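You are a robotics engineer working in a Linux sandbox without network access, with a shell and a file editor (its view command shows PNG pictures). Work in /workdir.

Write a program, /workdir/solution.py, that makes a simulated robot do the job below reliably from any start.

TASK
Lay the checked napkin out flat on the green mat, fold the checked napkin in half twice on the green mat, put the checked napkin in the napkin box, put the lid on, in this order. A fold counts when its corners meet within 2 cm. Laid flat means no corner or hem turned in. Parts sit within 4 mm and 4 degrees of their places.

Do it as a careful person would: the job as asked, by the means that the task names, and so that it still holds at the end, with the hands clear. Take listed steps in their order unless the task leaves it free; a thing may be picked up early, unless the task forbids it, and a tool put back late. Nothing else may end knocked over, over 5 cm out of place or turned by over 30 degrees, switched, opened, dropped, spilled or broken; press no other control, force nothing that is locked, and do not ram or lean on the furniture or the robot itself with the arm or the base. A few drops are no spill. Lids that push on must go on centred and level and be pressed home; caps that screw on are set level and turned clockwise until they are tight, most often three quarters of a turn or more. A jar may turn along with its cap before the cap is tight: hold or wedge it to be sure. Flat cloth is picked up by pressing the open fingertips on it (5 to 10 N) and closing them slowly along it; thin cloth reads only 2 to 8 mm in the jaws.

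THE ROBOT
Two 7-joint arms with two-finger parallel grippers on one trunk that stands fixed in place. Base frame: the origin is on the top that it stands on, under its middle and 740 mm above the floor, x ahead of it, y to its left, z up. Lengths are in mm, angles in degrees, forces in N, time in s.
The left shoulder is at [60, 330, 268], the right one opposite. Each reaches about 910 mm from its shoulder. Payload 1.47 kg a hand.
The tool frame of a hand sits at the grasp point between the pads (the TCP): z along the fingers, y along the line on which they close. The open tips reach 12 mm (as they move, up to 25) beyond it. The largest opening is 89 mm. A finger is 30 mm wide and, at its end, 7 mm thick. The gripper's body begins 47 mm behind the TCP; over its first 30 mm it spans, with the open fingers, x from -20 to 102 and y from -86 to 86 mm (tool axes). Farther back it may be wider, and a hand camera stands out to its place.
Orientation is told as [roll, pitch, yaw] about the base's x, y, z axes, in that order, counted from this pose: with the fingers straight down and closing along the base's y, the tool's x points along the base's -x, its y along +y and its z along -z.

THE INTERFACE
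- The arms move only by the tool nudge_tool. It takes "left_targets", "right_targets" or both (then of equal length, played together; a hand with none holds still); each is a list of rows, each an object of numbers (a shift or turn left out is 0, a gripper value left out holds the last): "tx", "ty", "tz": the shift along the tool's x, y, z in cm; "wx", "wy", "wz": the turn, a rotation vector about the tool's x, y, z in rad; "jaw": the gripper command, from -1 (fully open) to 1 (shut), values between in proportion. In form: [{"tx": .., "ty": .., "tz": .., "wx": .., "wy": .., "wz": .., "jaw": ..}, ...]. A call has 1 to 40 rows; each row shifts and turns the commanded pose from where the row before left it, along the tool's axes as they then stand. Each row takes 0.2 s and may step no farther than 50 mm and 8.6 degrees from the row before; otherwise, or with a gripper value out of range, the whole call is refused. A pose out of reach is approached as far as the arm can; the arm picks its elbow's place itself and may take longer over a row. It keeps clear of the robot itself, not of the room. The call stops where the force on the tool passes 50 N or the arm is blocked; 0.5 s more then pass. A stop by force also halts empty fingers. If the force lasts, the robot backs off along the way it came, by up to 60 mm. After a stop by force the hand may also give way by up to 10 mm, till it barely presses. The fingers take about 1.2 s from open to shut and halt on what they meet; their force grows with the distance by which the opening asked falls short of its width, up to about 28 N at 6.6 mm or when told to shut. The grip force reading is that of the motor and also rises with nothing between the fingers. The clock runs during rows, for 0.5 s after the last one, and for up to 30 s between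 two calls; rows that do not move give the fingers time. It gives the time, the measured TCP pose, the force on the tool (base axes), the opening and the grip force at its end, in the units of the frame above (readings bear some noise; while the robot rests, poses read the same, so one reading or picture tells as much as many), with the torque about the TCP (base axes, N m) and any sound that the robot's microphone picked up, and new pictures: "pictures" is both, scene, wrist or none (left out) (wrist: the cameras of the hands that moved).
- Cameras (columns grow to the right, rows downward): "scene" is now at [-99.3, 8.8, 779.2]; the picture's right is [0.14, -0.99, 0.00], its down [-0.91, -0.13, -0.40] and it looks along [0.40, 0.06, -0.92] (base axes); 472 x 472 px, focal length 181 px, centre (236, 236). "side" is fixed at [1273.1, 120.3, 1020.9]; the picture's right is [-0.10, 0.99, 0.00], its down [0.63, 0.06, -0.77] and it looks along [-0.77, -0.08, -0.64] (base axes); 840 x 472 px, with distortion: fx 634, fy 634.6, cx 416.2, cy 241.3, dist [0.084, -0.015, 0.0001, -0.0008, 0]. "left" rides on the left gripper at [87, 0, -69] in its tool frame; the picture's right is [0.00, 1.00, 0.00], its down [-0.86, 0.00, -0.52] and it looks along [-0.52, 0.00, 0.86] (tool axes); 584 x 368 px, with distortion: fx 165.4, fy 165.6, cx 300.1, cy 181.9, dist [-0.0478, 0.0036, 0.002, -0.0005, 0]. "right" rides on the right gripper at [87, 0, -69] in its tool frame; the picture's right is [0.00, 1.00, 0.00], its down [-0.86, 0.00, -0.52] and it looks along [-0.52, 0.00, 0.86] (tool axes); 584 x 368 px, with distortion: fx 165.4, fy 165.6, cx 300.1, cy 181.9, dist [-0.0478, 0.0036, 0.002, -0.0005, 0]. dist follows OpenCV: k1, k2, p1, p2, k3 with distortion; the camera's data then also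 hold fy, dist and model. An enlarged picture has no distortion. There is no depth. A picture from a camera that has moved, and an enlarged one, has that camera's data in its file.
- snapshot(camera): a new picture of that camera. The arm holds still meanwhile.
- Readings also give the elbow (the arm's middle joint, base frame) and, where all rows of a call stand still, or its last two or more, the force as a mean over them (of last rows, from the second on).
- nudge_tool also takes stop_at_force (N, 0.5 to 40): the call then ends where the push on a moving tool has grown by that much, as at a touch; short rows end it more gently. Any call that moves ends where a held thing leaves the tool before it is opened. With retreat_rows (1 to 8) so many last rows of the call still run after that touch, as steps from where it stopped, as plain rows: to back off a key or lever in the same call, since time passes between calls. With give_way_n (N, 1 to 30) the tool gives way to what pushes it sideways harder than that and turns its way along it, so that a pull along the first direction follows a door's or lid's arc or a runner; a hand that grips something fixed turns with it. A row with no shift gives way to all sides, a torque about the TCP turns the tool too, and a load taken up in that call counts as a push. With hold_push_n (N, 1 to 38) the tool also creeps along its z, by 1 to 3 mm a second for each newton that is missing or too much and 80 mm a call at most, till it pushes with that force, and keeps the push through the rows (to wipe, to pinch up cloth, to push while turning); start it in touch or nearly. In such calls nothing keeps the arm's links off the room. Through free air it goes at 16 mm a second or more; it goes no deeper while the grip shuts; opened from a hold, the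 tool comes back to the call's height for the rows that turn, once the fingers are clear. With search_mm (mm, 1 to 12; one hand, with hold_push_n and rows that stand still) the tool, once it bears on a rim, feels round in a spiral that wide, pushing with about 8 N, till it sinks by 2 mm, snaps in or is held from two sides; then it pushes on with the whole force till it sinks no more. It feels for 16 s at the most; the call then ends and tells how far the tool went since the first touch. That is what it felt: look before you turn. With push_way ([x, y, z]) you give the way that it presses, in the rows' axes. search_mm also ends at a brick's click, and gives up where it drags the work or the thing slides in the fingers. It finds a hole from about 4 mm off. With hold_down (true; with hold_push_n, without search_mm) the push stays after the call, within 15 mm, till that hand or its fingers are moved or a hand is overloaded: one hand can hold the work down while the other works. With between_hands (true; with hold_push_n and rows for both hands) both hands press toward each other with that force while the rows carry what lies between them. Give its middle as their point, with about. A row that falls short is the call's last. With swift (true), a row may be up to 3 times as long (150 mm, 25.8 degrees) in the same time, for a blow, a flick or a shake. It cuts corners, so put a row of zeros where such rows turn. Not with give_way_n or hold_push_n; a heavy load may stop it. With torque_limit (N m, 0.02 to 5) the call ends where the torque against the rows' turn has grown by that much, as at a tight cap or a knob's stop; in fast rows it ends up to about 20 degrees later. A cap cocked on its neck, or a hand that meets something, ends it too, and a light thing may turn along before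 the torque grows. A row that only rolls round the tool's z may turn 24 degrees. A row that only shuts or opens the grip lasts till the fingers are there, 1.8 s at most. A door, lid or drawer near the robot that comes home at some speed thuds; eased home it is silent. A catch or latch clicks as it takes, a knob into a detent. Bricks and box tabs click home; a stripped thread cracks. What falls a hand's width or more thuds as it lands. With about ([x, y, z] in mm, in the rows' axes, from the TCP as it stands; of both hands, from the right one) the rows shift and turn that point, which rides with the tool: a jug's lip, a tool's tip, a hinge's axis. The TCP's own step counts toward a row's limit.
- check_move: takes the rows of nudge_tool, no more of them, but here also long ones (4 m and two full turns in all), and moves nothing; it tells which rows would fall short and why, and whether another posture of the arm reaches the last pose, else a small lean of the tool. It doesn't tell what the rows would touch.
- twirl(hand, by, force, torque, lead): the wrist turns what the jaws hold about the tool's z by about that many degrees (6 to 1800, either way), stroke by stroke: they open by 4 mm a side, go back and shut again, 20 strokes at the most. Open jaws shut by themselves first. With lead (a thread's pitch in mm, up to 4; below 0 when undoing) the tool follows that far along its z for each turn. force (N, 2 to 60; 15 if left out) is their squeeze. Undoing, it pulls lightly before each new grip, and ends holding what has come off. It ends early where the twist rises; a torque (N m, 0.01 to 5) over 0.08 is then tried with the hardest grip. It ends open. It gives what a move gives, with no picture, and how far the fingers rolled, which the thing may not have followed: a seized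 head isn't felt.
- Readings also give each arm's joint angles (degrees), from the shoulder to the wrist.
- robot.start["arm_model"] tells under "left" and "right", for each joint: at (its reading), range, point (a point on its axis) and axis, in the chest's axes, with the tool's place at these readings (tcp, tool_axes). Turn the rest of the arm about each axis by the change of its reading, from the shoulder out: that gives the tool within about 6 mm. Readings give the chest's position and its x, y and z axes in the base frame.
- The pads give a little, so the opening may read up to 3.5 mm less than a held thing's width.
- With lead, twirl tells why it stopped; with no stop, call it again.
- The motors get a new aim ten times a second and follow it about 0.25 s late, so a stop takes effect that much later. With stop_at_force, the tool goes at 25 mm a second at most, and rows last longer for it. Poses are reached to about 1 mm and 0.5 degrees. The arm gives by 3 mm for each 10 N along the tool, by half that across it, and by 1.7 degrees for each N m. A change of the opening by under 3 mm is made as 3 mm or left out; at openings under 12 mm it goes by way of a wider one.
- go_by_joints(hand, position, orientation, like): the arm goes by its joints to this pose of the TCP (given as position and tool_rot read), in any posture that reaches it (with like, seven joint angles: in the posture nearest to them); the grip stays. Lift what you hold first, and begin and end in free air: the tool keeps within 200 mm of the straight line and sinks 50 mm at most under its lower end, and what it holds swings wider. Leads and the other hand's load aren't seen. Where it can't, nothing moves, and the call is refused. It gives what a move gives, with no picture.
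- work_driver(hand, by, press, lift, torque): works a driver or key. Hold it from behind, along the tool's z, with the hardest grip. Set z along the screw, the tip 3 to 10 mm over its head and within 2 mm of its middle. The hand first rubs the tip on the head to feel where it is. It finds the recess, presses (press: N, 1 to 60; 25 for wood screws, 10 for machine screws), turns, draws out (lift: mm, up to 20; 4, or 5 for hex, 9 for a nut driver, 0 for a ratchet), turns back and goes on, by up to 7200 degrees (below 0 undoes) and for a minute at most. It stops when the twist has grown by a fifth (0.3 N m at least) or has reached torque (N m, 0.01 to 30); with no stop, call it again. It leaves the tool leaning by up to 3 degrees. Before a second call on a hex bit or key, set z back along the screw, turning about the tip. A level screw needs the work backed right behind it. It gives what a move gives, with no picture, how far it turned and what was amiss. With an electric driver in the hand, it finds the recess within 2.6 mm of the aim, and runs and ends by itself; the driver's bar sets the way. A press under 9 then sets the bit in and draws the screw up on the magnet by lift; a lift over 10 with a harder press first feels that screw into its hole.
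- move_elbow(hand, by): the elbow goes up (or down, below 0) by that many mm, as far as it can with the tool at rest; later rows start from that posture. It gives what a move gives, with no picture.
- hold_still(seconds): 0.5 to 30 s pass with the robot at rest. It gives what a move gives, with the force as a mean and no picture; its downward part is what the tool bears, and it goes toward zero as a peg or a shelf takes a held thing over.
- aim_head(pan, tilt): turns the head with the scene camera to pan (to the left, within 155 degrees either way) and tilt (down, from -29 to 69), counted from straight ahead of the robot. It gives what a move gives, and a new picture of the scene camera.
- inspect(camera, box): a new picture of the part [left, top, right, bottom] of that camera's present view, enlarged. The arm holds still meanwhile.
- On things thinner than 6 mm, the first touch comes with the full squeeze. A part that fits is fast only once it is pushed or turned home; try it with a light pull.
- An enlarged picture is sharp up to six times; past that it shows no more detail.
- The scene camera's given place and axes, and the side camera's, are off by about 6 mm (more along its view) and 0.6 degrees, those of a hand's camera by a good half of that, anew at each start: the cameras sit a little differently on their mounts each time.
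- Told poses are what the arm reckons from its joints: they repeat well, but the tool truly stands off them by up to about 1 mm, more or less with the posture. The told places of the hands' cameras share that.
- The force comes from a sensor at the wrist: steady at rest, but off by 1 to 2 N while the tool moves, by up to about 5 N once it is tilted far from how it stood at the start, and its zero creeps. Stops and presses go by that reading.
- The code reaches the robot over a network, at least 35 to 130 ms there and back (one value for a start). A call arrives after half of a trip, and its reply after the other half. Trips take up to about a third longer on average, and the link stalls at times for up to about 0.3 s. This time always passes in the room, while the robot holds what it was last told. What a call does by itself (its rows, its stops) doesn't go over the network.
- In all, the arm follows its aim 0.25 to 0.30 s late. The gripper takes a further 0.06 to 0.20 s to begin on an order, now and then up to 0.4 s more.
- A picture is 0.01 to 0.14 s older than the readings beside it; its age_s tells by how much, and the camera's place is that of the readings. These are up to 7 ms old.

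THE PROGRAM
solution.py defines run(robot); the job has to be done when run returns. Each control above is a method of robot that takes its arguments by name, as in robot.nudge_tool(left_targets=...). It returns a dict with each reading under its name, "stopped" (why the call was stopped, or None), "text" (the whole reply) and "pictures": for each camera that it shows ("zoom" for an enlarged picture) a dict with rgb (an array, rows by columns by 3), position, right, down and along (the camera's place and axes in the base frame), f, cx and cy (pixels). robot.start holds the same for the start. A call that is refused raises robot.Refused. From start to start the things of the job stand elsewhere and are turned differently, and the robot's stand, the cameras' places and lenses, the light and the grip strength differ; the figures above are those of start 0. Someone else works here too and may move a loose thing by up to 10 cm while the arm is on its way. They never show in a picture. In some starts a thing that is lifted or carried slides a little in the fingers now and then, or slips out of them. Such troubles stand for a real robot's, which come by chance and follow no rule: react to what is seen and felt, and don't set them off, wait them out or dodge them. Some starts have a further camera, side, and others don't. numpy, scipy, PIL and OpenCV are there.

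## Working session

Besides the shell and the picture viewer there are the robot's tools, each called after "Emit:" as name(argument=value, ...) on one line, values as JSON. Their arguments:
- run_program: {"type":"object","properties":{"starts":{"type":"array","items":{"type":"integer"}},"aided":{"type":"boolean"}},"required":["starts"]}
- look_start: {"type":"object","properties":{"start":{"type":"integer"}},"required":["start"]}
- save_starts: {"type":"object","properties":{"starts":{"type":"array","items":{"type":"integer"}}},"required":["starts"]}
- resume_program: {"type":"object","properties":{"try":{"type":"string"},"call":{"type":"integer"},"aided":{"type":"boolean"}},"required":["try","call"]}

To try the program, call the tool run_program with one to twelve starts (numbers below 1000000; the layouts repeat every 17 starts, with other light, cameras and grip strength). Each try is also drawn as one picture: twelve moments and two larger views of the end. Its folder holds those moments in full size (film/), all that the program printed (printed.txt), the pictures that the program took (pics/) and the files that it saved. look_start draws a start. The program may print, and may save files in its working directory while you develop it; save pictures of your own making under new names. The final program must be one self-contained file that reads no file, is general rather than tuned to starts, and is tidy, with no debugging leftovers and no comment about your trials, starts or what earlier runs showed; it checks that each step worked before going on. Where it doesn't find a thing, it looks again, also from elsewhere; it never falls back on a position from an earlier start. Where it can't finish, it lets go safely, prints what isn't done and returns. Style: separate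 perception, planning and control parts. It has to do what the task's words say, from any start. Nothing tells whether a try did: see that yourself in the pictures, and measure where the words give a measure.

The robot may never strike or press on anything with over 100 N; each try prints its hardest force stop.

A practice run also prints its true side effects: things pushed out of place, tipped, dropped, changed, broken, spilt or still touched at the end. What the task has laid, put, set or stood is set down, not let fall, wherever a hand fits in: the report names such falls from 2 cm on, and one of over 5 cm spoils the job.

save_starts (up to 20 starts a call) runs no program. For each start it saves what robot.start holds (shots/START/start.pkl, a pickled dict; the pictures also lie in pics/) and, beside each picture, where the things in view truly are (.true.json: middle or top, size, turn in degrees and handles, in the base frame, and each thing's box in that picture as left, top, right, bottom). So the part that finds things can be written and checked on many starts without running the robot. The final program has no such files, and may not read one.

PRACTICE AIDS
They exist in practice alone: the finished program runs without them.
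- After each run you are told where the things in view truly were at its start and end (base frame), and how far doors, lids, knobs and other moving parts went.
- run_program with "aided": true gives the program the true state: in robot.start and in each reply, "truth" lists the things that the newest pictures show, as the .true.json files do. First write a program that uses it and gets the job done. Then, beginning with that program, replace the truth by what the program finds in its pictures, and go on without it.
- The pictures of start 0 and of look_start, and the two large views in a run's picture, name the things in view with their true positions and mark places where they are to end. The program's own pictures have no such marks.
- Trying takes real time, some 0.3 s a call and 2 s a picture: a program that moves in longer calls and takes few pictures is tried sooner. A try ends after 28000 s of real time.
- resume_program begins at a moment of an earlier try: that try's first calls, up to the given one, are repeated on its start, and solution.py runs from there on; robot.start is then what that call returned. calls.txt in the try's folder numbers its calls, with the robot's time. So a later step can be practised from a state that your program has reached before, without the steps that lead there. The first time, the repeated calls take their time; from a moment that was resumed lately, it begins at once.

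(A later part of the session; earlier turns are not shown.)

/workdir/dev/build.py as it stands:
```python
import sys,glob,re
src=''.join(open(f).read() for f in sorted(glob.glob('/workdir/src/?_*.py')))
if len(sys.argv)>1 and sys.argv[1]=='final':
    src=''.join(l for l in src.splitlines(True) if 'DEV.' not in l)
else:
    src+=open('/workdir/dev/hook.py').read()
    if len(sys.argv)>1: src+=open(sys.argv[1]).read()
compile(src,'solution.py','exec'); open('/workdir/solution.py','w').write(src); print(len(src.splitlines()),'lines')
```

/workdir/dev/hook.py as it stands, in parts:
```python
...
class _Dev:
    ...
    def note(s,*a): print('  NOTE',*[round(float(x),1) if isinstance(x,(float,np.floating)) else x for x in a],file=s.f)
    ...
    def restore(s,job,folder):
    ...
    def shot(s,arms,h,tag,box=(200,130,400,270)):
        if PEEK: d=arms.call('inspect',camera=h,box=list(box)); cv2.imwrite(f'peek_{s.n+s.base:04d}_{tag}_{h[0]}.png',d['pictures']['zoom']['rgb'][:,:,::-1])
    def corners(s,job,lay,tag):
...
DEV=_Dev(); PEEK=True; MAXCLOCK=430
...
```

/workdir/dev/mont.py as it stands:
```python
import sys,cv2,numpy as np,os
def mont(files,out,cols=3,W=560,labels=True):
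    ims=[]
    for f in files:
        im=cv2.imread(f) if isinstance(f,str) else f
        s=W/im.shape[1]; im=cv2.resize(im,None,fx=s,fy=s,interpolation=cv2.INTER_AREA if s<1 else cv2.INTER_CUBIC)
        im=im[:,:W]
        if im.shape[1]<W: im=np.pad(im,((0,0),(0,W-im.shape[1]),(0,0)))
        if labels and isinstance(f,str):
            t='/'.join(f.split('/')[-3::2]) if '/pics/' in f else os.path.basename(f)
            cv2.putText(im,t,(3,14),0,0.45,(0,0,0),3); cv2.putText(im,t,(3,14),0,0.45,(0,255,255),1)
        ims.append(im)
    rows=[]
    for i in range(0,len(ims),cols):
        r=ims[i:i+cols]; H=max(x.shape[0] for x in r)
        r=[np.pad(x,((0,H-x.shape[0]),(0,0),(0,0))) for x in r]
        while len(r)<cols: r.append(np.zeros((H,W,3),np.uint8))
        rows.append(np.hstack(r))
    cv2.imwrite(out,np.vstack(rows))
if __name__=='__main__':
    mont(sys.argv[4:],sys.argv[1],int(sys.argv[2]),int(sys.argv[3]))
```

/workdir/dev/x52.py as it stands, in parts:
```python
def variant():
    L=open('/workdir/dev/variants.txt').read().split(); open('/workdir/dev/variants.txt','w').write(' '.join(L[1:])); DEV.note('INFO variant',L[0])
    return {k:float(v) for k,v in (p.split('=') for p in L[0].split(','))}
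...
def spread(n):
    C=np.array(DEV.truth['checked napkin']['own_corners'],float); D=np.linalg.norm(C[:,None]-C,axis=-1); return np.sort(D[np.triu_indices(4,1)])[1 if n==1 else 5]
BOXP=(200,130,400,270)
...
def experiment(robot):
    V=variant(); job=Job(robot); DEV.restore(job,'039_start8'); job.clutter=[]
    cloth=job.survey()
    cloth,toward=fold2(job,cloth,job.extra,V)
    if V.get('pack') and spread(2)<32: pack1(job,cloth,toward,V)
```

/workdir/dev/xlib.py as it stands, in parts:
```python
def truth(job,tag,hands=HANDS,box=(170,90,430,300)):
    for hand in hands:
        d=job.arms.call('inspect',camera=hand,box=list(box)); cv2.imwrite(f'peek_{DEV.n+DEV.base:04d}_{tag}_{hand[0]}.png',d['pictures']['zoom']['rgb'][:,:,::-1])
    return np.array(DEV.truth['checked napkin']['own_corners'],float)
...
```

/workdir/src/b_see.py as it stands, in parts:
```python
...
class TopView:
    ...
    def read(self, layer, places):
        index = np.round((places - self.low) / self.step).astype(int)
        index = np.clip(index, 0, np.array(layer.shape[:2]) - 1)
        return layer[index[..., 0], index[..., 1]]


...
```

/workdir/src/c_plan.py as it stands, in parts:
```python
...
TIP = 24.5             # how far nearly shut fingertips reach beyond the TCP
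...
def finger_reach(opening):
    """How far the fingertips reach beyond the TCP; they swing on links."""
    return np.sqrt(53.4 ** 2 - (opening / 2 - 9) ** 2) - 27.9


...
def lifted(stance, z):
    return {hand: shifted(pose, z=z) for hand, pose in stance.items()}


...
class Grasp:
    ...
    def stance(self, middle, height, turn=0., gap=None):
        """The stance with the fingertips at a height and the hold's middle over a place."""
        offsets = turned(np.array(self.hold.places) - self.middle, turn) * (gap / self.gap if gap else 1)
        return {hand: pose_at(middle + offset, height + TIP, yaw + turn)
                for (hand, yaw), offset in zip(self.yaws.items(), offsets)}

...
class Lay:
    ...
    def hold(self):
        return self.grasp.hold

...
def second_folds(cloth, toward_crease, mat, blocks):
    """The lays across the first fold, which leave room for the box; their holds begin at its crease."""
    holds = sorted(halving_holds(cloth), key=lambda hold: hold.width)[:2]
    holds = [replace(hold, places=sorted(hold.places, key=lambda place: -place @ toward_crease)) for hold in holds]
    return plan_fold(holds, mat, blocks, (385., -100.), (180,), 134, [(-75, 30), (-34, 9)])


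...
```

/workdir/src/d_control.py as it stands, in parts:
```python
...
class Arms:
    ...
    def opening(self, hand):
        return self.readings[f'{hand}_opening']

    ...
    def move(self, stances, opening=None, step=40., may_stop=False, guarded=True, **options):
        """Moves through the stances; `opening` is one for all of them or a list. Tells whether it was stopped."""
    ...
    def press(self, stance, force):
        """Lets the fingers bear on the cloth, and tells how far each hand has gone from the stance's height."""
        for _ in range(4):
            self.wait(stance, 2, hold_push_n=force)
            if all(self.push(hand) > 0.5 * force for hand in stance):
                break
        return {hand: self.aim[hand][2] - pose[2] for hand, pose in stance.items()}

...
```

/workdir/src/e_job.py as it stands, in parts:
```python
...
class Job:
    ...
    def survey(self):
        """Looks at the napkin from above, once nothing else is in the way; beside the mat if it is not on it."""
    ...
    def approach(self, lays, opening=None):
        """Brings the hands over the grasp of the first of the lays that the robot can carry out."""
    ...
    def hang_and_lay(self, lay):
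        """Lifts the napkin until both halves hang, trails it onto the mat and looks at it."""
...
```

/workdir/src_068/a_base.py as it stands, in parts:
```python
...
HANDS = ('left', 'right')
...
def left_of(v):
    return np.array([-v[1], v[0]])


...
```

```bash
cd /workdir && sed -n '14,64p;260,491p' src/b_see.py
```

```text
class View:
    """A picture with its camera; `mount` corrects the camera's place and turn in its own axes."""

    def __init__(self, picture, mount=np.zeros(6)):
        axes = np.array([picture[name] for name in ('right', 'down', 'along')], float)
        self.picture = picture
        self.origin = np.asarray(picture['position'], float) + mount[:3] @ axes
        self.axes = Rotation.from_rotvec(mount[3:], degrees=True).as_matrix() @ axes

    def project(self, points):
        lens = self.picture
        x, y, z = np.moveaxis((np.asarray(points, float) - self.origin) @ self.axes.T, -1, 0)
        z = np.where(z > 0.35 * np.hypot(x, y), z, np.nan)
        x, y = x / z, y / z
        k1, k2, p1, p2, k3 = lens.get('dist', np.zeros(5))
        r = x * x + y * y
        gain = 1 + k1 * r + k2 * r ** 2 + k3 * r ** 3
        u = x * gain + 2 * p1 * x * y + p2 * (r + 2 * x * x)
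        v = y * gain + p1 * (r + 2 * y * y) + 2 * p2 * x * y
        return np.stack([lens['f'] * u + lens['cx'], lens.get('fy', lens['f']) * v + lens['cy']], -1)

    def colours(self, pixels):
        """The colours at a grid of pixels; black outside the picture."""
        pixels = np.nan_to_num(pixels, nan=-9).astype(np.float32) - 0.5
        return cv2.remap(self.picture['rgb'].astype(np.float32), pixels[..., 0], pixels[..., 1],
                         cv2.INTER_LINEAR)


class TopView:
    """A picture mapped onto a level plane; rows run along x and columns along y."""

    def __init__(self, view, low, high, z=0., step=1.):
        self.low, self.step = np.asarray(low, float), step
        self.xy = np.stack(np.meshgrid(np.arange(low[0], high[0], step), np.arange(low[1], high[1], step),
                                       indexing='ij'), -1)
        self.rgb = view.colours(view.project(at_height(self.xy, z)))
        self.seen = self.rgb.sum(-1) > 0

    def places(self, contour):
        return self.low + contour.reshape(-1, 2)[:, ::-1] * self.step

    def inside(self, polygon):
        pixels = np.round((polygon - self.low)[:, ::-1] / self.step).astype(np.int32)
        return cv2.fillPoly(np.zeros(self.seen.shape, np.uint8), [pixels], 1) > 0

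    def read(self, layer, places):
        index = np.round((places - self.low) / self.step).astype(int)
        index = np.clip(index, 0, np.array(layer.shape[:2]) - 1)
        return layer[index[..., 0], index[..., 1]]


# ----- napkin -------------------------------------------------------------------------

OUTLINE_STEP = 2.


@dataclass
class Corner:
    """A tip of the cloth's outline; `quality` tells how much it looks like a corner of the napkin."""
    place: np.ndarray
    index: int
    back: np.ndarray
    ahead: np.ndarray
    angle: float
    quality: float

    @property
    def inward(self):
        return unit(self.back + self.ahead)

    @property
    def clear(self):
        return self.quality > 0.4


@dataclass
class Cloth:
    """The napkin from above; its outline runs anticlockwise."""
    top: TopView
    mask: np.ndarray
    outline: np.ndarray
    weave: np.ndarray
    corners: list = field(default_factory=list)

    @property
    def share(self):
        """How much of the flat napkin's area it covers."""
        return float(self.mask.sum() * self.top.step ** 2) / NAPKIN ** 2

    @property
    def centre(self):
        return self.top.xy[self.mask].mean(0)

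    def along_outline(self, index, start, stop):
        """The outline from `start` to `stop` mm after the point `index`; before it where negative."""
        steps = np.arange(start, stop + np.sign(stop - start), np.sign(stop - start) * OUTLINE_STEP)
        return self.outline[(index + np.round(steps / OUTLINE_STEP).astype(int)) % len(self.outline)]

    def covers(self, places):
        return self.top.read(self.mask, np.asarray(places))

    def run_to_edge(self, starts, direction):
        """How far lines from the starts mostly run before they leave the cloth."""
        steps = np.arange(0, 130, 0.5)
        on_cloth = self.covers(starts[:, None] + steps[:, None] * direction) & (steps < steps[-1])
        return float(np.median(steps[on_cloth.argmin(1)]))

    def corner_near(self, place, inward_a, inward_b, leeway=20):
        """Where the two edges meet that leave a corner near a place roughly along the given ways."""
        for depth, nearest in ((leeway + 10, leeway), (25, 10), (25, 8)):
            offsets = np.arange(nearest, nearest + 27, 3)[:, None]
            for along, across in ((inward_a, inward_b), (inward_b, inward_a)):
                place = place + (depth - self.run_to_edge(place + depth * along + offsets * across, -along)) * along
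        return place

    def weave_at(self, place, radius=30):
        near = self.weave[np.linalg.norm(self.top.xy - place, axis=-1) < radius]
        return near.sum() / (np.abs(near).sum() + 1e-6)

    def follows_checks(self, place, along):
        """From 1 where the checks round a place run with a direction to -1 where they run aslant."""
        return float((self.weave_at(place) * np.exp(-4j * np.radians(heading(along)))).real)

    def along_checks(self, place, along):
        """The run of the checks round a place that is nearest to a direction."""
        return turned(along, wrap(np.angle(self.weave_at(place), deg=True) / 4 - heading(along), 90))

    def between_stripes(self, place, across):
        """The nearest place in a direction where one stripe of the checks ends and the next begins."""
        steps, offsets = np.arange(-38, 39), np.arange(-9, 10)
        patch = self.top.read(self.top.rgb, place + steps[:, None, None] * across + offsets[:, None] * left_of(across))
        shade, window = greenness(patch).mean(1), np.hanning(len(steps))
        wave = (window * (shade - np.average(shade, weights=window))) @ np.exp(1j * np.pi * steps / STRIPE)
        return place + wrap((np.angle(wave) / np.pi + 0.5) * STRIPE, STRIPE) * across


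def cloth_mask(top, mat):
    """Where the napkin is: told from the mat by its colour, and from the wood by its pale checks."""
    rgb = cv2.GaussianBlur(top.rgb, (0, 0), 0.8)
    depth = np.minimum((top.xy - mat.low).min(-1), (mat.high - top.xy).min(-1))
    green = is_green(rgb) & (depth > 0)
    if not green.any():
        return np.zeros_like(green)
    limit = 0.3 * np.median(greenness(rgb)[green])
    not_mat = (greenness(rgb) < limit) & (warmth(rgb) > -0.02) & (rgb.sum(-1) > 60)
    mask = not_mat & (depth > 6)
    wood = (depth < -12) & (warmth(rgb) > 0.1)
    if wood.any():
        pale = not_mat & (depth <= 6) & (warmth(rgb) < 0.55 * np.median(warmth(rgb)[wood]))
        pale = tidy(pale, cv2.MORPH_OPEN, 9)
        mask |= tidy(mask | pale, cv2.MORPH_CLOSE, 35) & not_mat & (depth <= 6)
    for shoulder in SHOULDER.values():
        mask &= np.linalg.norm(top.xy - shoulder, axis=-1) > 95
    return tidy(tidy(mask, cv2.MORPH_OPEN, 5), cv2.MORPH_CLOSE, 5)


def cloth_from(top, mask):
    contour = largest_contour(mask)
    if contour is None or cv2.contourArea(contour) < 2500:
        return None
    mask = cv2.drawContours(np.zeros(top.seen.shape, np.uint8), [contour], -1, 1, -1) > 0
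    cloth = Cloth(top, mask, even_outline(top.places(contour)), weave_of(top, mask))
    cloth.corners = find_corners(cloth)
    return cloth


def find_cloth(view, mat, window=None):
    top = TopView(view, *(window or (mat.low - 30, mat.high + 30)), z=1.)
    return cloth_from(top, cloth_mask(top, mat))


def find_packed_cloth(view, box):
    """The napkin as far as it lies within the rim of the box, seen from above."""
    top = TopView(view, box.centre - 170, box.centre + 170, z=7.)
    rgb = cv2.GaussianBlur(top.rgb, (0, 0), 0.8)
    floor = top.seen & top.inside(replace(box, side=BOX_INSIDE + 16).corners())
    return cloth_from(top, tidy(floor & (warmth(rgb) > -0.02) & ~is_green(rgb), cv2.MORPH_OPEN, 5))


def even_outline(points):
    if np.sum(points[:, 0] * np.roll(points[:, 1], -1) - points[:, 1] * np.roll(points[:, 0], -1)) < 0:
        points = points[::-1]
    points = sum(np.roll(points, k, 0) for k in range(-2, 3)) / 5
    run = np.concatenate([[0], np.cumsum(np.linalg.norm(np.diff(points, axis=0), axis=1))])
    steps = np.arange(0, run[-1], OUTLINE_STEP)
    return np.stack([np.interp(steps, run, points[:, k]) for k in range(2)], 1)


def weave_of(top, mask):
    """The run of the checks at each place: a complex number with four times their heading."""
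    shade = cv2.GaussianBlur(np.log(top.rgb[..., 1:].sum(-1) + 20), (0, 0), 1.5)
    slope = cv2.Sobel(shade, cv2.CV_32F, 0, 1) + 1j * cv2.Sobel(shade, cv2.CV_32F, 1, 0)
    inner = tidy(mask, cv2.MORPH_ERODE, 11)
    strength = np.minimum(np.abs(slope), np.percentile(np.abs(slope)[mask], 85)) ** 2
    return inner * strength * np.exp(4j * np.angle(slope))


def find_corners(cloth):
    outline, span = cloth.outline, int(26 / OUTLINE_STEP)
    back, ahead = np.roll(outline, span, 0) - outline, np.roll(outline, -span, 0) - outline
    angles = np.degrees(np.arctan2(back[:, 1], back[:, 0]) - np.arctan2(ahead[:, 1], ahead[:, 0])) % 360
    sharpest = np.min([np.roll(angles, k) for k in range(-span, span + 1)], 0)
    corners = []
    for index in np.flatnonzero((angles == sharpest) & (angles < 145)):
        (a, way_a, rough_a), (b, way_b, rough_b) = (
            fit_line(cloth.along_outline(index, sign * 6, sign * 42)) for sign in (-1, 1))
        angle = (heading(way_a) - heading(way_b)) % 360
        place = crossing(a, way_a, b, way_b)
        blunt = length(place - outline[index])
        checks = cloth.follows_checks(outline[index] + 32 * unit(way_a + way_b),
                                      turned(unit(way_a + way_b), 45))
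        quality = (np.exp(-((angle - 90) / 24) ** 2 - (max(rough_a, rough_b) / 2.5) ** 2 - (blunt / 10) ** 2)
                   * np.clip(0.4 + checks, 0, 1))
        corners.append(Corner(place if blunt < 5 else outline[index], index, way_a, way_b, angle, quality))
    return corners


def outer_square(cloth):
    """The corners, anticlockwise, of the four straight lines that the outline mostly runs along."""
    rough = cv2.boxPoints(cv2.minAreaRect(cloth.outline.astype(np.float32))).astype(float)
    if left_of(rough[1] - rough[0]) @ (rough[2] - rough[1]) < 0:
        rough = rough[::-1]
    sides = list(zip(rough, np.roll(rough, -1, 0)))
    nearest = np.argmin([distance_to_segment(cloth.outline, a, b) for a, b in sides], 0)
    lines = []
    for k, (a, b) in enumerate(sides):
        points = cloth.outline[nearest == k]
        if len(points) < 10:
            return rough
        line = cv2.fitLine(points.astype(np.float32), cv2.DIST_HUBER, 0, 0.01, 0.01)[:, 0].astype(float)
        lines.append((line[2:], line[:2]))
    return np.array([crossing(*lines[k - 1], *lines[k]) for k in range(4)])


def cloth_corners(cloth):
    """The corners of a napkin that lies square, in the order of `outer_square`."""
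    rough = outer_square(cloth)
    return np.array([cloth.corner_near(p, unit(rough[k - 1] - p), unit(rough[k - 3] - p)) for k, p in enumerate(rough)])


def side_lengths(corners):
    return np.linalg.norm(np.roll(corners, -1, 0) - corners, axis=1)


def straying(cloth, corners):
    """How far the outline strays from a quadrangle."""
    to_sides = [distance_to_segment(cloth.outline, a, b) for a, b in zip(corners, np.roll(corners, -1, 0))]
    return float(np.min(to_sides, 0).max())


def shortfalls(cloth, corners):
    """How far short the outline falls of each corner of a quadrangle."""
    return np.linalg.norm(cloth.outline[:, None] - corners, axis=-1).min(0)


def unevenness(cloth):
    """By how much the outline misses that of the flat napkin; zero or less with no corner or hem turned in."""
    corners = outer_square(cloth)
    skew = abs(length(corners[0] - corners[2]) - length(corners[1] - corners[3]))
    DEV.note('flat?', side_lengths(corners), 'stray', straying(cloth, corners), 'short', shortfalls(cloth, corners), 'skew', skew, 'share', round(cloth.share, 2).__repr__())
    return max(NAPKIN - 7 - side_lengths(corners).min(), straying(cloth, corners) - 8,
               shortfalls(cloth, corners).max() - 10, (skew - 25) / 3)


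def is_spread(cloth):
    """Whether the outline shows no more than the curls and waves that pinches leave."""
    corners = outer_square(cloth)
    return (side_lengths(corners).min() > NAPKIN - 30 and straying(cloth, corners) < 15
            and shortfalls(cloth, corners).max() < 18)


def is_folded(cloth, times):
    """Whether the outline is that of the napkin folded in half once or twice, with its edges meeting."""
    corners = outer_square(cloth)
    DEV.note('FOLD', times, side_lengths(corners), straying(cloth, corners), shortfalls(cloth, corners))
    excess = np.sort(side_lengths(corners)) - NAPKIN / np.array([2, 2, times, times])
    return -16 < excess.min() and excess.max() < 24 and excess.mean() < 14 and straying(cloth, corners) < 15


def lies_in_box(cloth, box):
    """Whether no part of the napkin climbs far up a wall of the box."""
    DEV.note('PACK', np.abs(turned(cloth.outline - box.centre, -box.yaw)).max())
    return np.abs(turned(cloth.outline - box.centre, -box.yaw)).max() < BOX_INSIDE / 2 + 5
```

```bash
cd /workdir && ls runs/071_start4 | head -80 | tr '\n' ' '; ls runs | tail -30 | tr '\n' ' '; nproc; free -g
```

```text
calls.txt film film.png log.txt peek_0183_pinched_l.png peek_0184_pinched_r.png peek_0187_hang_r.png peek_0189_landed_r.png peek_0208_ridge_l.png peek_0225_pinched_r.png peek_0226_pinched_l.png peek_0229_hang_l.png peek_0231_landed_l.png pics printed.txt solution.py state_0073.pkl state_0085.pkl state_0098.pkl state_0111.pkl state_0124.pkl state_0137.pkl state_0163.pkl state_0176.pkl state_0193.pkl state_0235.pkl top_01.png top_02.png top_03.png top_04.png top_05.png top_06.png top_07.png top_08.png top_09.png top_10.png top_11.png 068_start1 068_start10 068_start11 068_start12 068_start2 068_start3 068_start4 068_start5 068_start6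 068_start7 068_start9 069_start8 070_start8 071_start0 071_start1 071_start10 071_start14 071_start15 071_start2 071_start3 071_start4 071_start5 071_start6 071_start7 071_start9 072_start8 073_start8 074_start8 075_start8 076_start8 2
               total        used        free      shared  buff/cache   available
Mem:               3           0           3           0           0           3
Swap:              0           0           0
```

```bash
cd /workdir && python3 dev/mont.py v/m.png 4 480 runs/071_start4/peek_018*.png runs/071_start10/peek_019*.png runs/071_start10/peek_020[01]*.png; ls runs/071_start10; python3 dev/mont.py v/m2.png 4 480 runs/071_start4/top_09.png runs/071_start4/top_10.png runs/071_start10/top_1[01].png
```

```text
calls.txt
film
film.png
log.txt
peek_0194_pinched_l.png
peek_0195_pinched_r.png
peek_0198_hang_r.png
peek_0200_landed_r.png
peek_0219_ridge_l.png
peek_0228_pinched_r.png
peek_0229_pinched_l.png
peek_0232_hang_l.png
peek_0234_landed_l.png
peek_0266_pinched_l.png
peek_0267_pinched_r.png
peek_0271_hang_r.png
peek_0274_landed_r.png
pics
printed.txt
solution.py
state_0073.pkl
state_0085.pkl
state_0098.pkl
state_0111.pkl
state_0128.pkl
state_0141.pkl
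state_0154.pkl
state_0167.pkl
state_0187.pkl
state_0204.pkl
state_0238.pkl
state_0281.pkl
top_01.png
top_02.png
top_03.png
top_04.png
top_05.png
top_06.png
top_07.png
top_08.png
top_09.png
top_10.png
top_11.png
top_12.png
top_13.png
top_14.png
```

View /workdir/v/m.png

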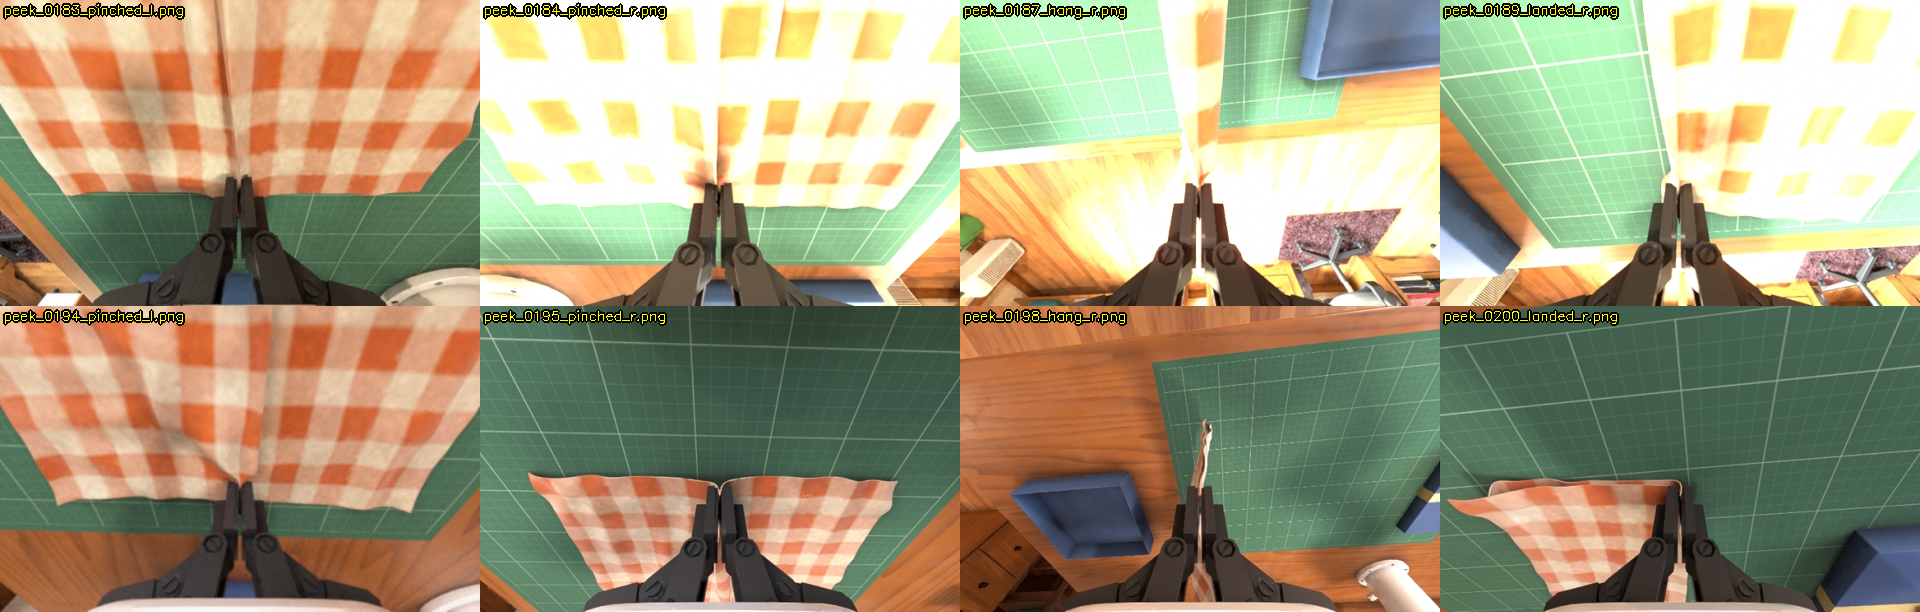

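View /workdir/v/m2.png

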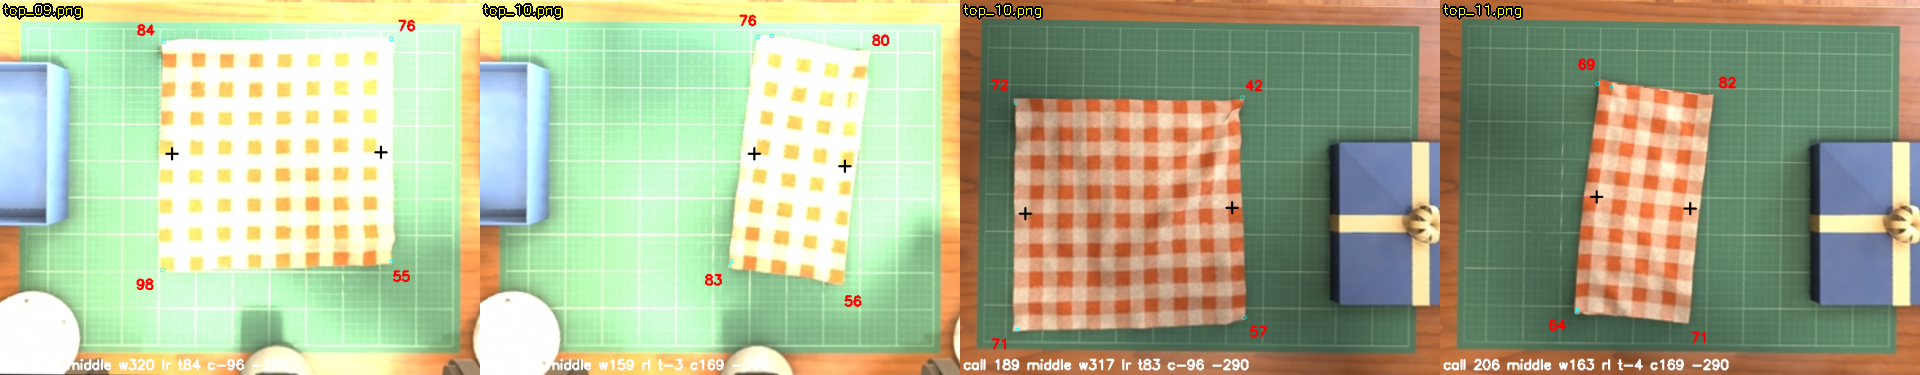

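```bash
cd /workdir && for r in 072 073 074 075 076; do echo "== $r"; grep -E "REL|RESULT|INFO" runs/${r}_start8/log.txt | head -14 | cut -c1-170; done; python3 dev/mont.py v/m.png 5 384 $(ls runs/076_start8/peek_*.png | head -10) 
```

```text
== 072
  NOTE INFO variant R=16,ov=10
  NOTE REL before [[-156, 73, 1], [-155, 75, 1], [159, 79, 4], [160, 80, 3]]
  NOTE INFO hem 22.0 14.0
== 073
  NOTE INFO variant R=16,ov=10
  NOTE REL before [[-156, 74, 1], [-155, 76, 1], [159, 78, 4], [160, 79, 3]]
  NOTE INFO hem 22.0 14.0
    a.pinch(g.start,'middle'); DEV.note('INFO openings',a.opening(M),a.opening(P))
== 074
  NOTE INFO variant R=22,ov=9,m=22
  NOTE REL before [[-156, 73, 1], [-155, 75, 1], [159, 79, 4], [160, 80, 3]]
  NOTE INFO hem 22.0 14.0
    a.pinch({P:g.start[P]},'middle'); DEV.note('INFO openings',a.opening(M),a.opening(P))
== 075
  NOTE INFO variant op=80,F=8
  NOTE REL before [[-156, 73, 1], [-155, 75, 1], [159, 79, 4], [160, 80, 3]]
  NOTE INFO openings 59.6 59.2 8.0 7.5
  NOTE INFO openings 34.9 35.3 8.8 7.2
  NOTE INFO openings 2.7 10.1 6.6 8.4
  NOTE REL pinched [[-105, 71, 1], [-102, 74, 1], [119, 76, 3], [126, 75, 2]]
  NOTE REL hang [[283, 67, 18], [281, 22, -11], [298, 74, 8], [291, 15, -38]]
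  NOTE REL landed [[151, 72, 4], [185, 25, 1], [167, 73, 3], [212, 19, 4]]
  NOTE REL end [[150, 72, 4], [184, 25, 1], [167, 73, 3], [212, 20, 4]]
  NOTE RESULT [17, 28, 51, 58, 69, 80] top 26.0
  NOTE INFO is_folded False
== 076
  NOTE INFO variant op=72,back=28,pack=1
  NOTE REL before [[-156, 73, 1], [-155, 75, 1], [159, 79, 4], [160, 80, 3]]
  NOTE INFO creased 6.3 2.7
  NOTE INFO openings 34.9 34.9 8.7 7.3
  NOTE INFO openings 8.0 2.7 9.7 7.0
  NOTE REL pinched [[-102, 79, 1], [-101, 82, 1], [98, 91, 4], [109, 92, 3]]
  NOTE REL hang [[283, 75, 37], [287, 77, 36], [299, 86, 37], [296, 79, 22]]
  NOTE REL landed [[144, 83, 3], [154, 74, 1], [155, 89, 4], [169, 85, 3]]
  NOTE REL end [[143, 79, 3], [152, 72, 1], [153, 87, 4], [166, 84, 3]]
  NOTE RESULT [12, 13, 13, 16, 18, 24] top 22.0
  NOTE INFO is_folded False
  NOTE INFO slack -3.0
  NOTE REL before [[115, 80, 3], [124, 72, 1], [138, 85, 3], [125, 88, 4]]
  NOTE INFO scoop [('left', 4.0, 4.3)]
```

View /workdir/v/m.png

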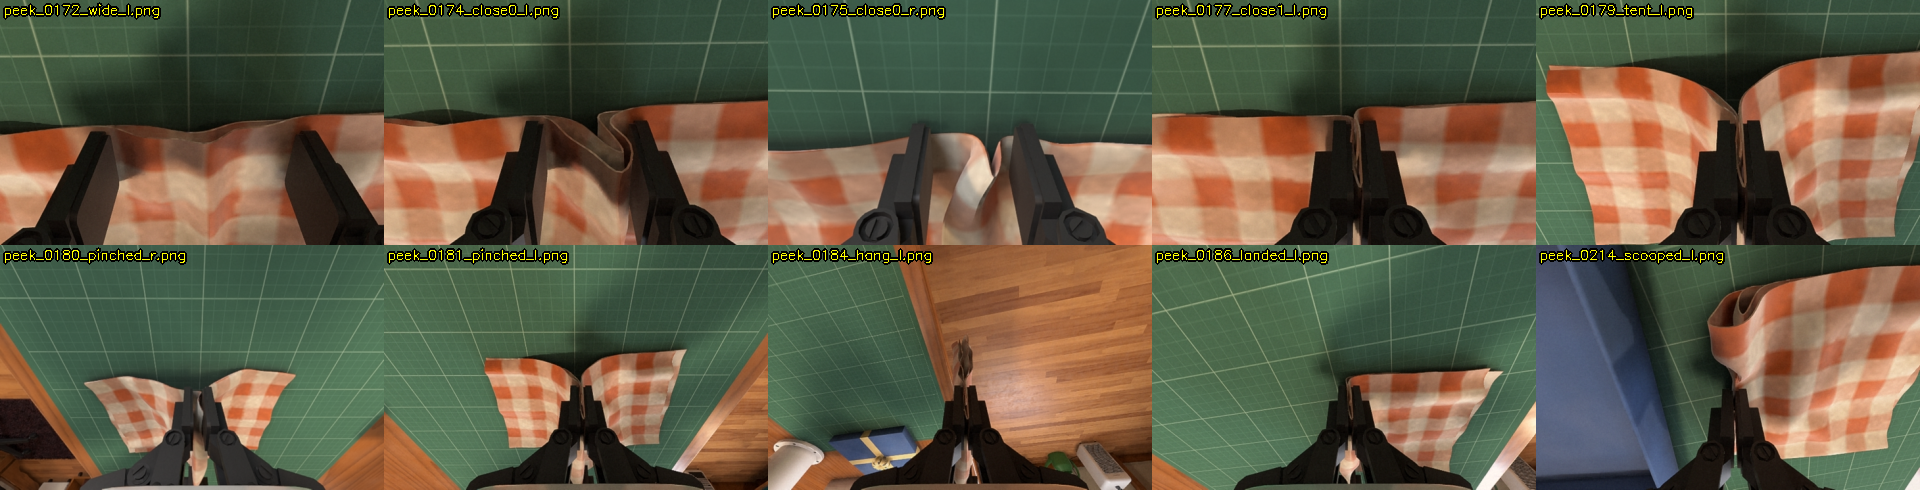

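```bash
cd /workdir && cat > dev/x53.py <<'EOF'

def variant():
    L=open('/workdir/dev/variants.txt').read().split(); open('/workdir/dev/variants.txt','w').write(' '.join(L[1:])); DEV.note('INFO variant',L[0])
    return {k:v for k,v in (p.split('=') for p in L[0].split(','))}
_if=is_folded
def is_folded(c,n): DEV.note('INFO is_folded',_if(c,n)); return True
BOXP=(110,110,490,290)
def rel(lay,tag):
    C=np.array(DEV.truth['checked napkin']['own_corners'],float)[DEV.order]; o,c=lay.grasp.middle,lay.hold.inward
    DEV.note('REL',tag,np.round(np.c_[(C[:,:2]-o)@c,(C[:,:2]-o)@left_of(c),C[:,2]]).astype(int).tolist())
def experiment(robot):
    V=variant(); job=Job(robot); DEV.restore(job,'039_start8'); job.clutter=[]
    cloth=job.survey(); a=job.arms
    lay=job.approach(second_folds(cloth,job.extra,job.mat,job.blocks)); g=lay.grasp; M,P=g.yaws
    DEV.corners(job,lay,'before')
    ops=[float(o) for o in V['ops'].split('/')]; F=float(V.get('F',8)); last=None
    a.move([lifted(g.start,14)])
    for k,op in enumerate(ops):
        r=finger_reach(op)-TIP
        if op!=last:
            a.move([lifted(g.start,8),lifted(g.start,8),lifted(g.start,8),lifted(g.start,r+2.5)],[None,op,op,op]); a.press(g.start,F if op>30 else 5)
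        for j,(o1,o2) in enumerate(((op,op/2),(op/2,0)) if op>30 else ((op,0),)):
            os=[float(o) for o in np.linspace(o1,o2,int((o1-o2)/6)+1)[1:]]
            a.move([a.stance(HANDS)]*(len(os)+2),os+[os[-1]]*2,hold_push_n=F if op>30 else 5,may_stop=True)
            DEV.shot(a,P,f'c{k}{j}',BOXP); rel(lay,f'op{op} {j} o {a.opening(M)} {a.opening(P)}')
        last=op
        if k<len(ops)-1:
            os=[float(o) for o in np.linspace(12,op+3,int(op/8)+1)]
            a.move([a.stance(HANDS)]*(len(os)+2),os+[os[-1]]*2,hold_push_n=F if op>30 else 5,may_stop=True)
            DEV.shot(a,P,f'back{k}',BOXP); rel(lay,'back')
    a.move([lifted(g.start,45)],step=12)
    lay=replace(lay,profile=[(r,h+(160-op/2-134)) for r,h in lay.profile[:3]]+[(-45-op/2,30),(-4-op/2,9)])
    cloth=job.hang_and_lay(lay)
    DEV.corners(job,lay,'end'); is_folded(cloth,2)
EOF
echo "ops=26/48/48 ops=26/72/72" > dev/variants.txt; python3 dev/build.py dev/x53.py
```

```text
2055 lines
```

Emit:
resume_program(try="039_start8", call=159, aided=true)

```text
start 8: the program ran to its end; ended at 344 s after 34 calls; force stops 0; side effects: none; picture: runs/077_start8/film.png
truly, at the start (base frame, mm): checked napkin middle [383.0, -50.0, 22.0], its own corners [[463.0, -90.0, 1.0], [407.0, 15.0, 1.0], [423.0, -12.0, 23.0], [300.0, -149.0, 12.0]], 18% lying open; green mat top [315.0, -50.0, 0.0], turned 90.0 degrees; napkin box top [309.0, 169.0, 4.0], turned -151.0 degrees; napkin box middle [309.0, 169.0, 20.0], turned -151.0 degrees; bow lid middle [294.0, -331.0, 22.0], turned 148.0 degrees
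truly, at the end (base frame, mm): checked napkin middle [394.0, -103.0, 4.0], its own corners [[470.0, -40.0, 11.0], [488.0, -73.0, 1.0], [498.0, -59.0, 4.0], [484.0, -48.0, 4.0]], 28% lying open; green mat top [315.0, -50.0, 0.0], turned 90.0 degrees; napkin box top [312.0, 380.0, 4.0], turned -180.0 degrees; napkin box middle [312.0, 380.0, 20.0], turned -180.0 degrees; bow lid middle [312.0, -384.0, 22.0], turned -179.0 degrees
```

```bash
cd /workdir; r=$(ls -d runs/*|tail -1); grep -E "REL|RESULT|INFO|EXC|Error" $r/log.txt | cut -c1-170; python3 dev/mont.py v/m.png 4 480 $r/peek_*.png
```

```text
  NOTE INFO variant ops=26/48/48
  NOTE REL before [[-156, 74, 1], [-155, 76, 1], [159, 78, 4], [160, 79, 3]]
  NOTE REL op26.0 0 o 5.7 2.1 [[-145, 76, 1], [-148, 75, 1], [145, 80, 3], [156, 77, 2]]
  NOTE REL back [[-149, 78, 1], [-152, 76, 1], [152, 78, 3], [161, 76, 2]]
  NOTE REL op48.0 0 o 22.9 22.9 [[-137, 79, 1], [-139, 78, 1], [143, 80, 3], [151, 78, 2]]
  NOTE REL op48.0 1 o 2.3 8.8 [[-132, 76, 1], [-135, 75, 1], [138, 74, 4], [146, 72, 3]]
  NOTE REL back [[-149, 77, 1], [-151, 76, 1], [154, 76, 3], [162, 74, 2]]
  NOTE REL op48.0 0 o 22.5 22.5 [[-138, 79, 1], [-141, 78, 1], [144, 77, 3], [152, 76, 3]]
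  NOTE REL op48.0 1 o 2.7 8.4 [[-132, 75, 1], [-134, 74, 1], [138, 72, 4], [146, 70, 3]]
  NOTE REL hang [[281, 72, 37], [286, 41, 17], [300, 65, 28], [304, 56, 12]]
  NOTE REL landed [[150, 75, 11], [173, 45, 1], [165, 69, 4], [181, 61, 4]]
  NOTE REL end [[150, 75, 11], [173, 45, 1], [165, 69, 4], [181, 61, 4]]
  NOTE RESULT [17, 18, 18, 25, 35, 39] top 20.0
  NOTE INFO is_folded False
```

View /workdir/v/m.png

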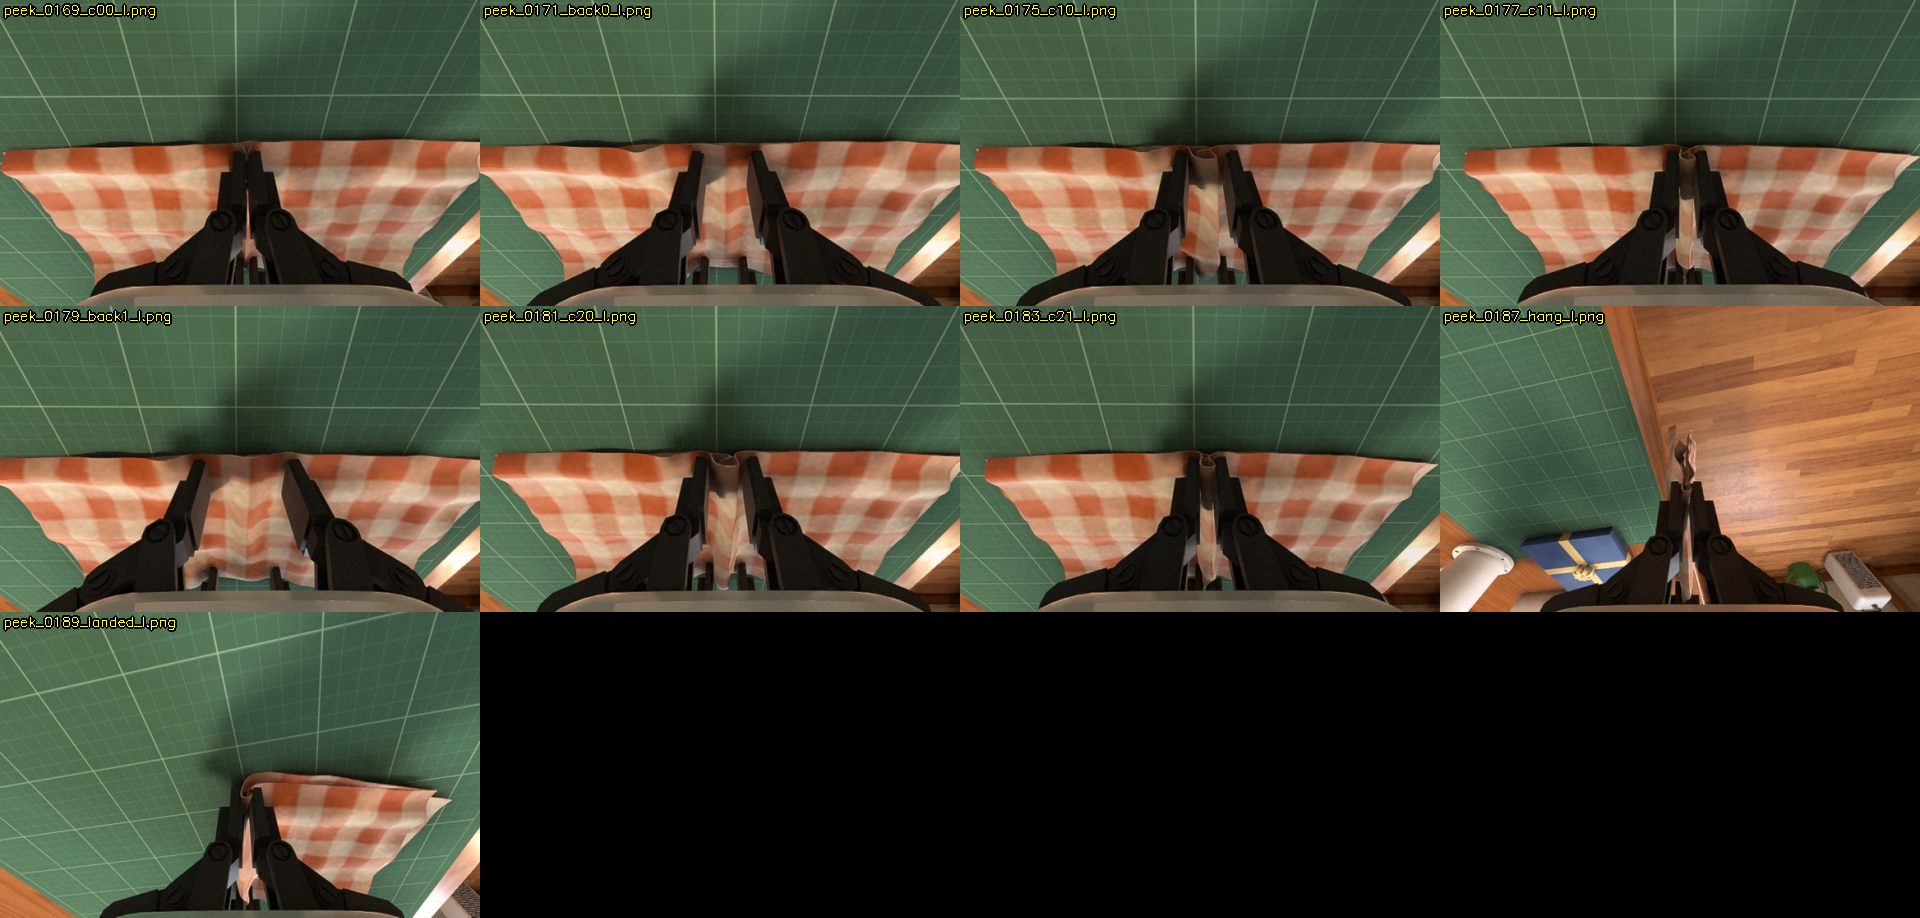

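```bash
cd /workdir && python3 - <<'EOF'
import cv2,glob,numpy as np
fs=sorted(glob.glob('runs/077_start8/peek_*'))
ims=[]
for f in fs[:7]+[fs[8]]:
    im=cv2.imread(f); H,W=im.shape[:2]
    c=im[int(H*.38):int(H*.95),int(W*.38):int(W*.62)]
    c=cv2.resize(c,(450,int(450*c.shape[0]/c.shape[1])),interpolation=cv2.INTER_CUBIC); c=(255*(c/255.)**0.6).astype(np.uint8)
    cv2.putText(c,f[-12:],(2,14),0,.5,(0,255,255),1); ims.append(c)
print(H,W)
h=min(i.shape[0] for i in ims); ims=[i[:h] for i in ims]
cv2.imwrite('v/m.png',np.vstack([np.hstack(ims[:4]),np.hstack(ims[4:8])]))
EOF
```

```text
372 584
```

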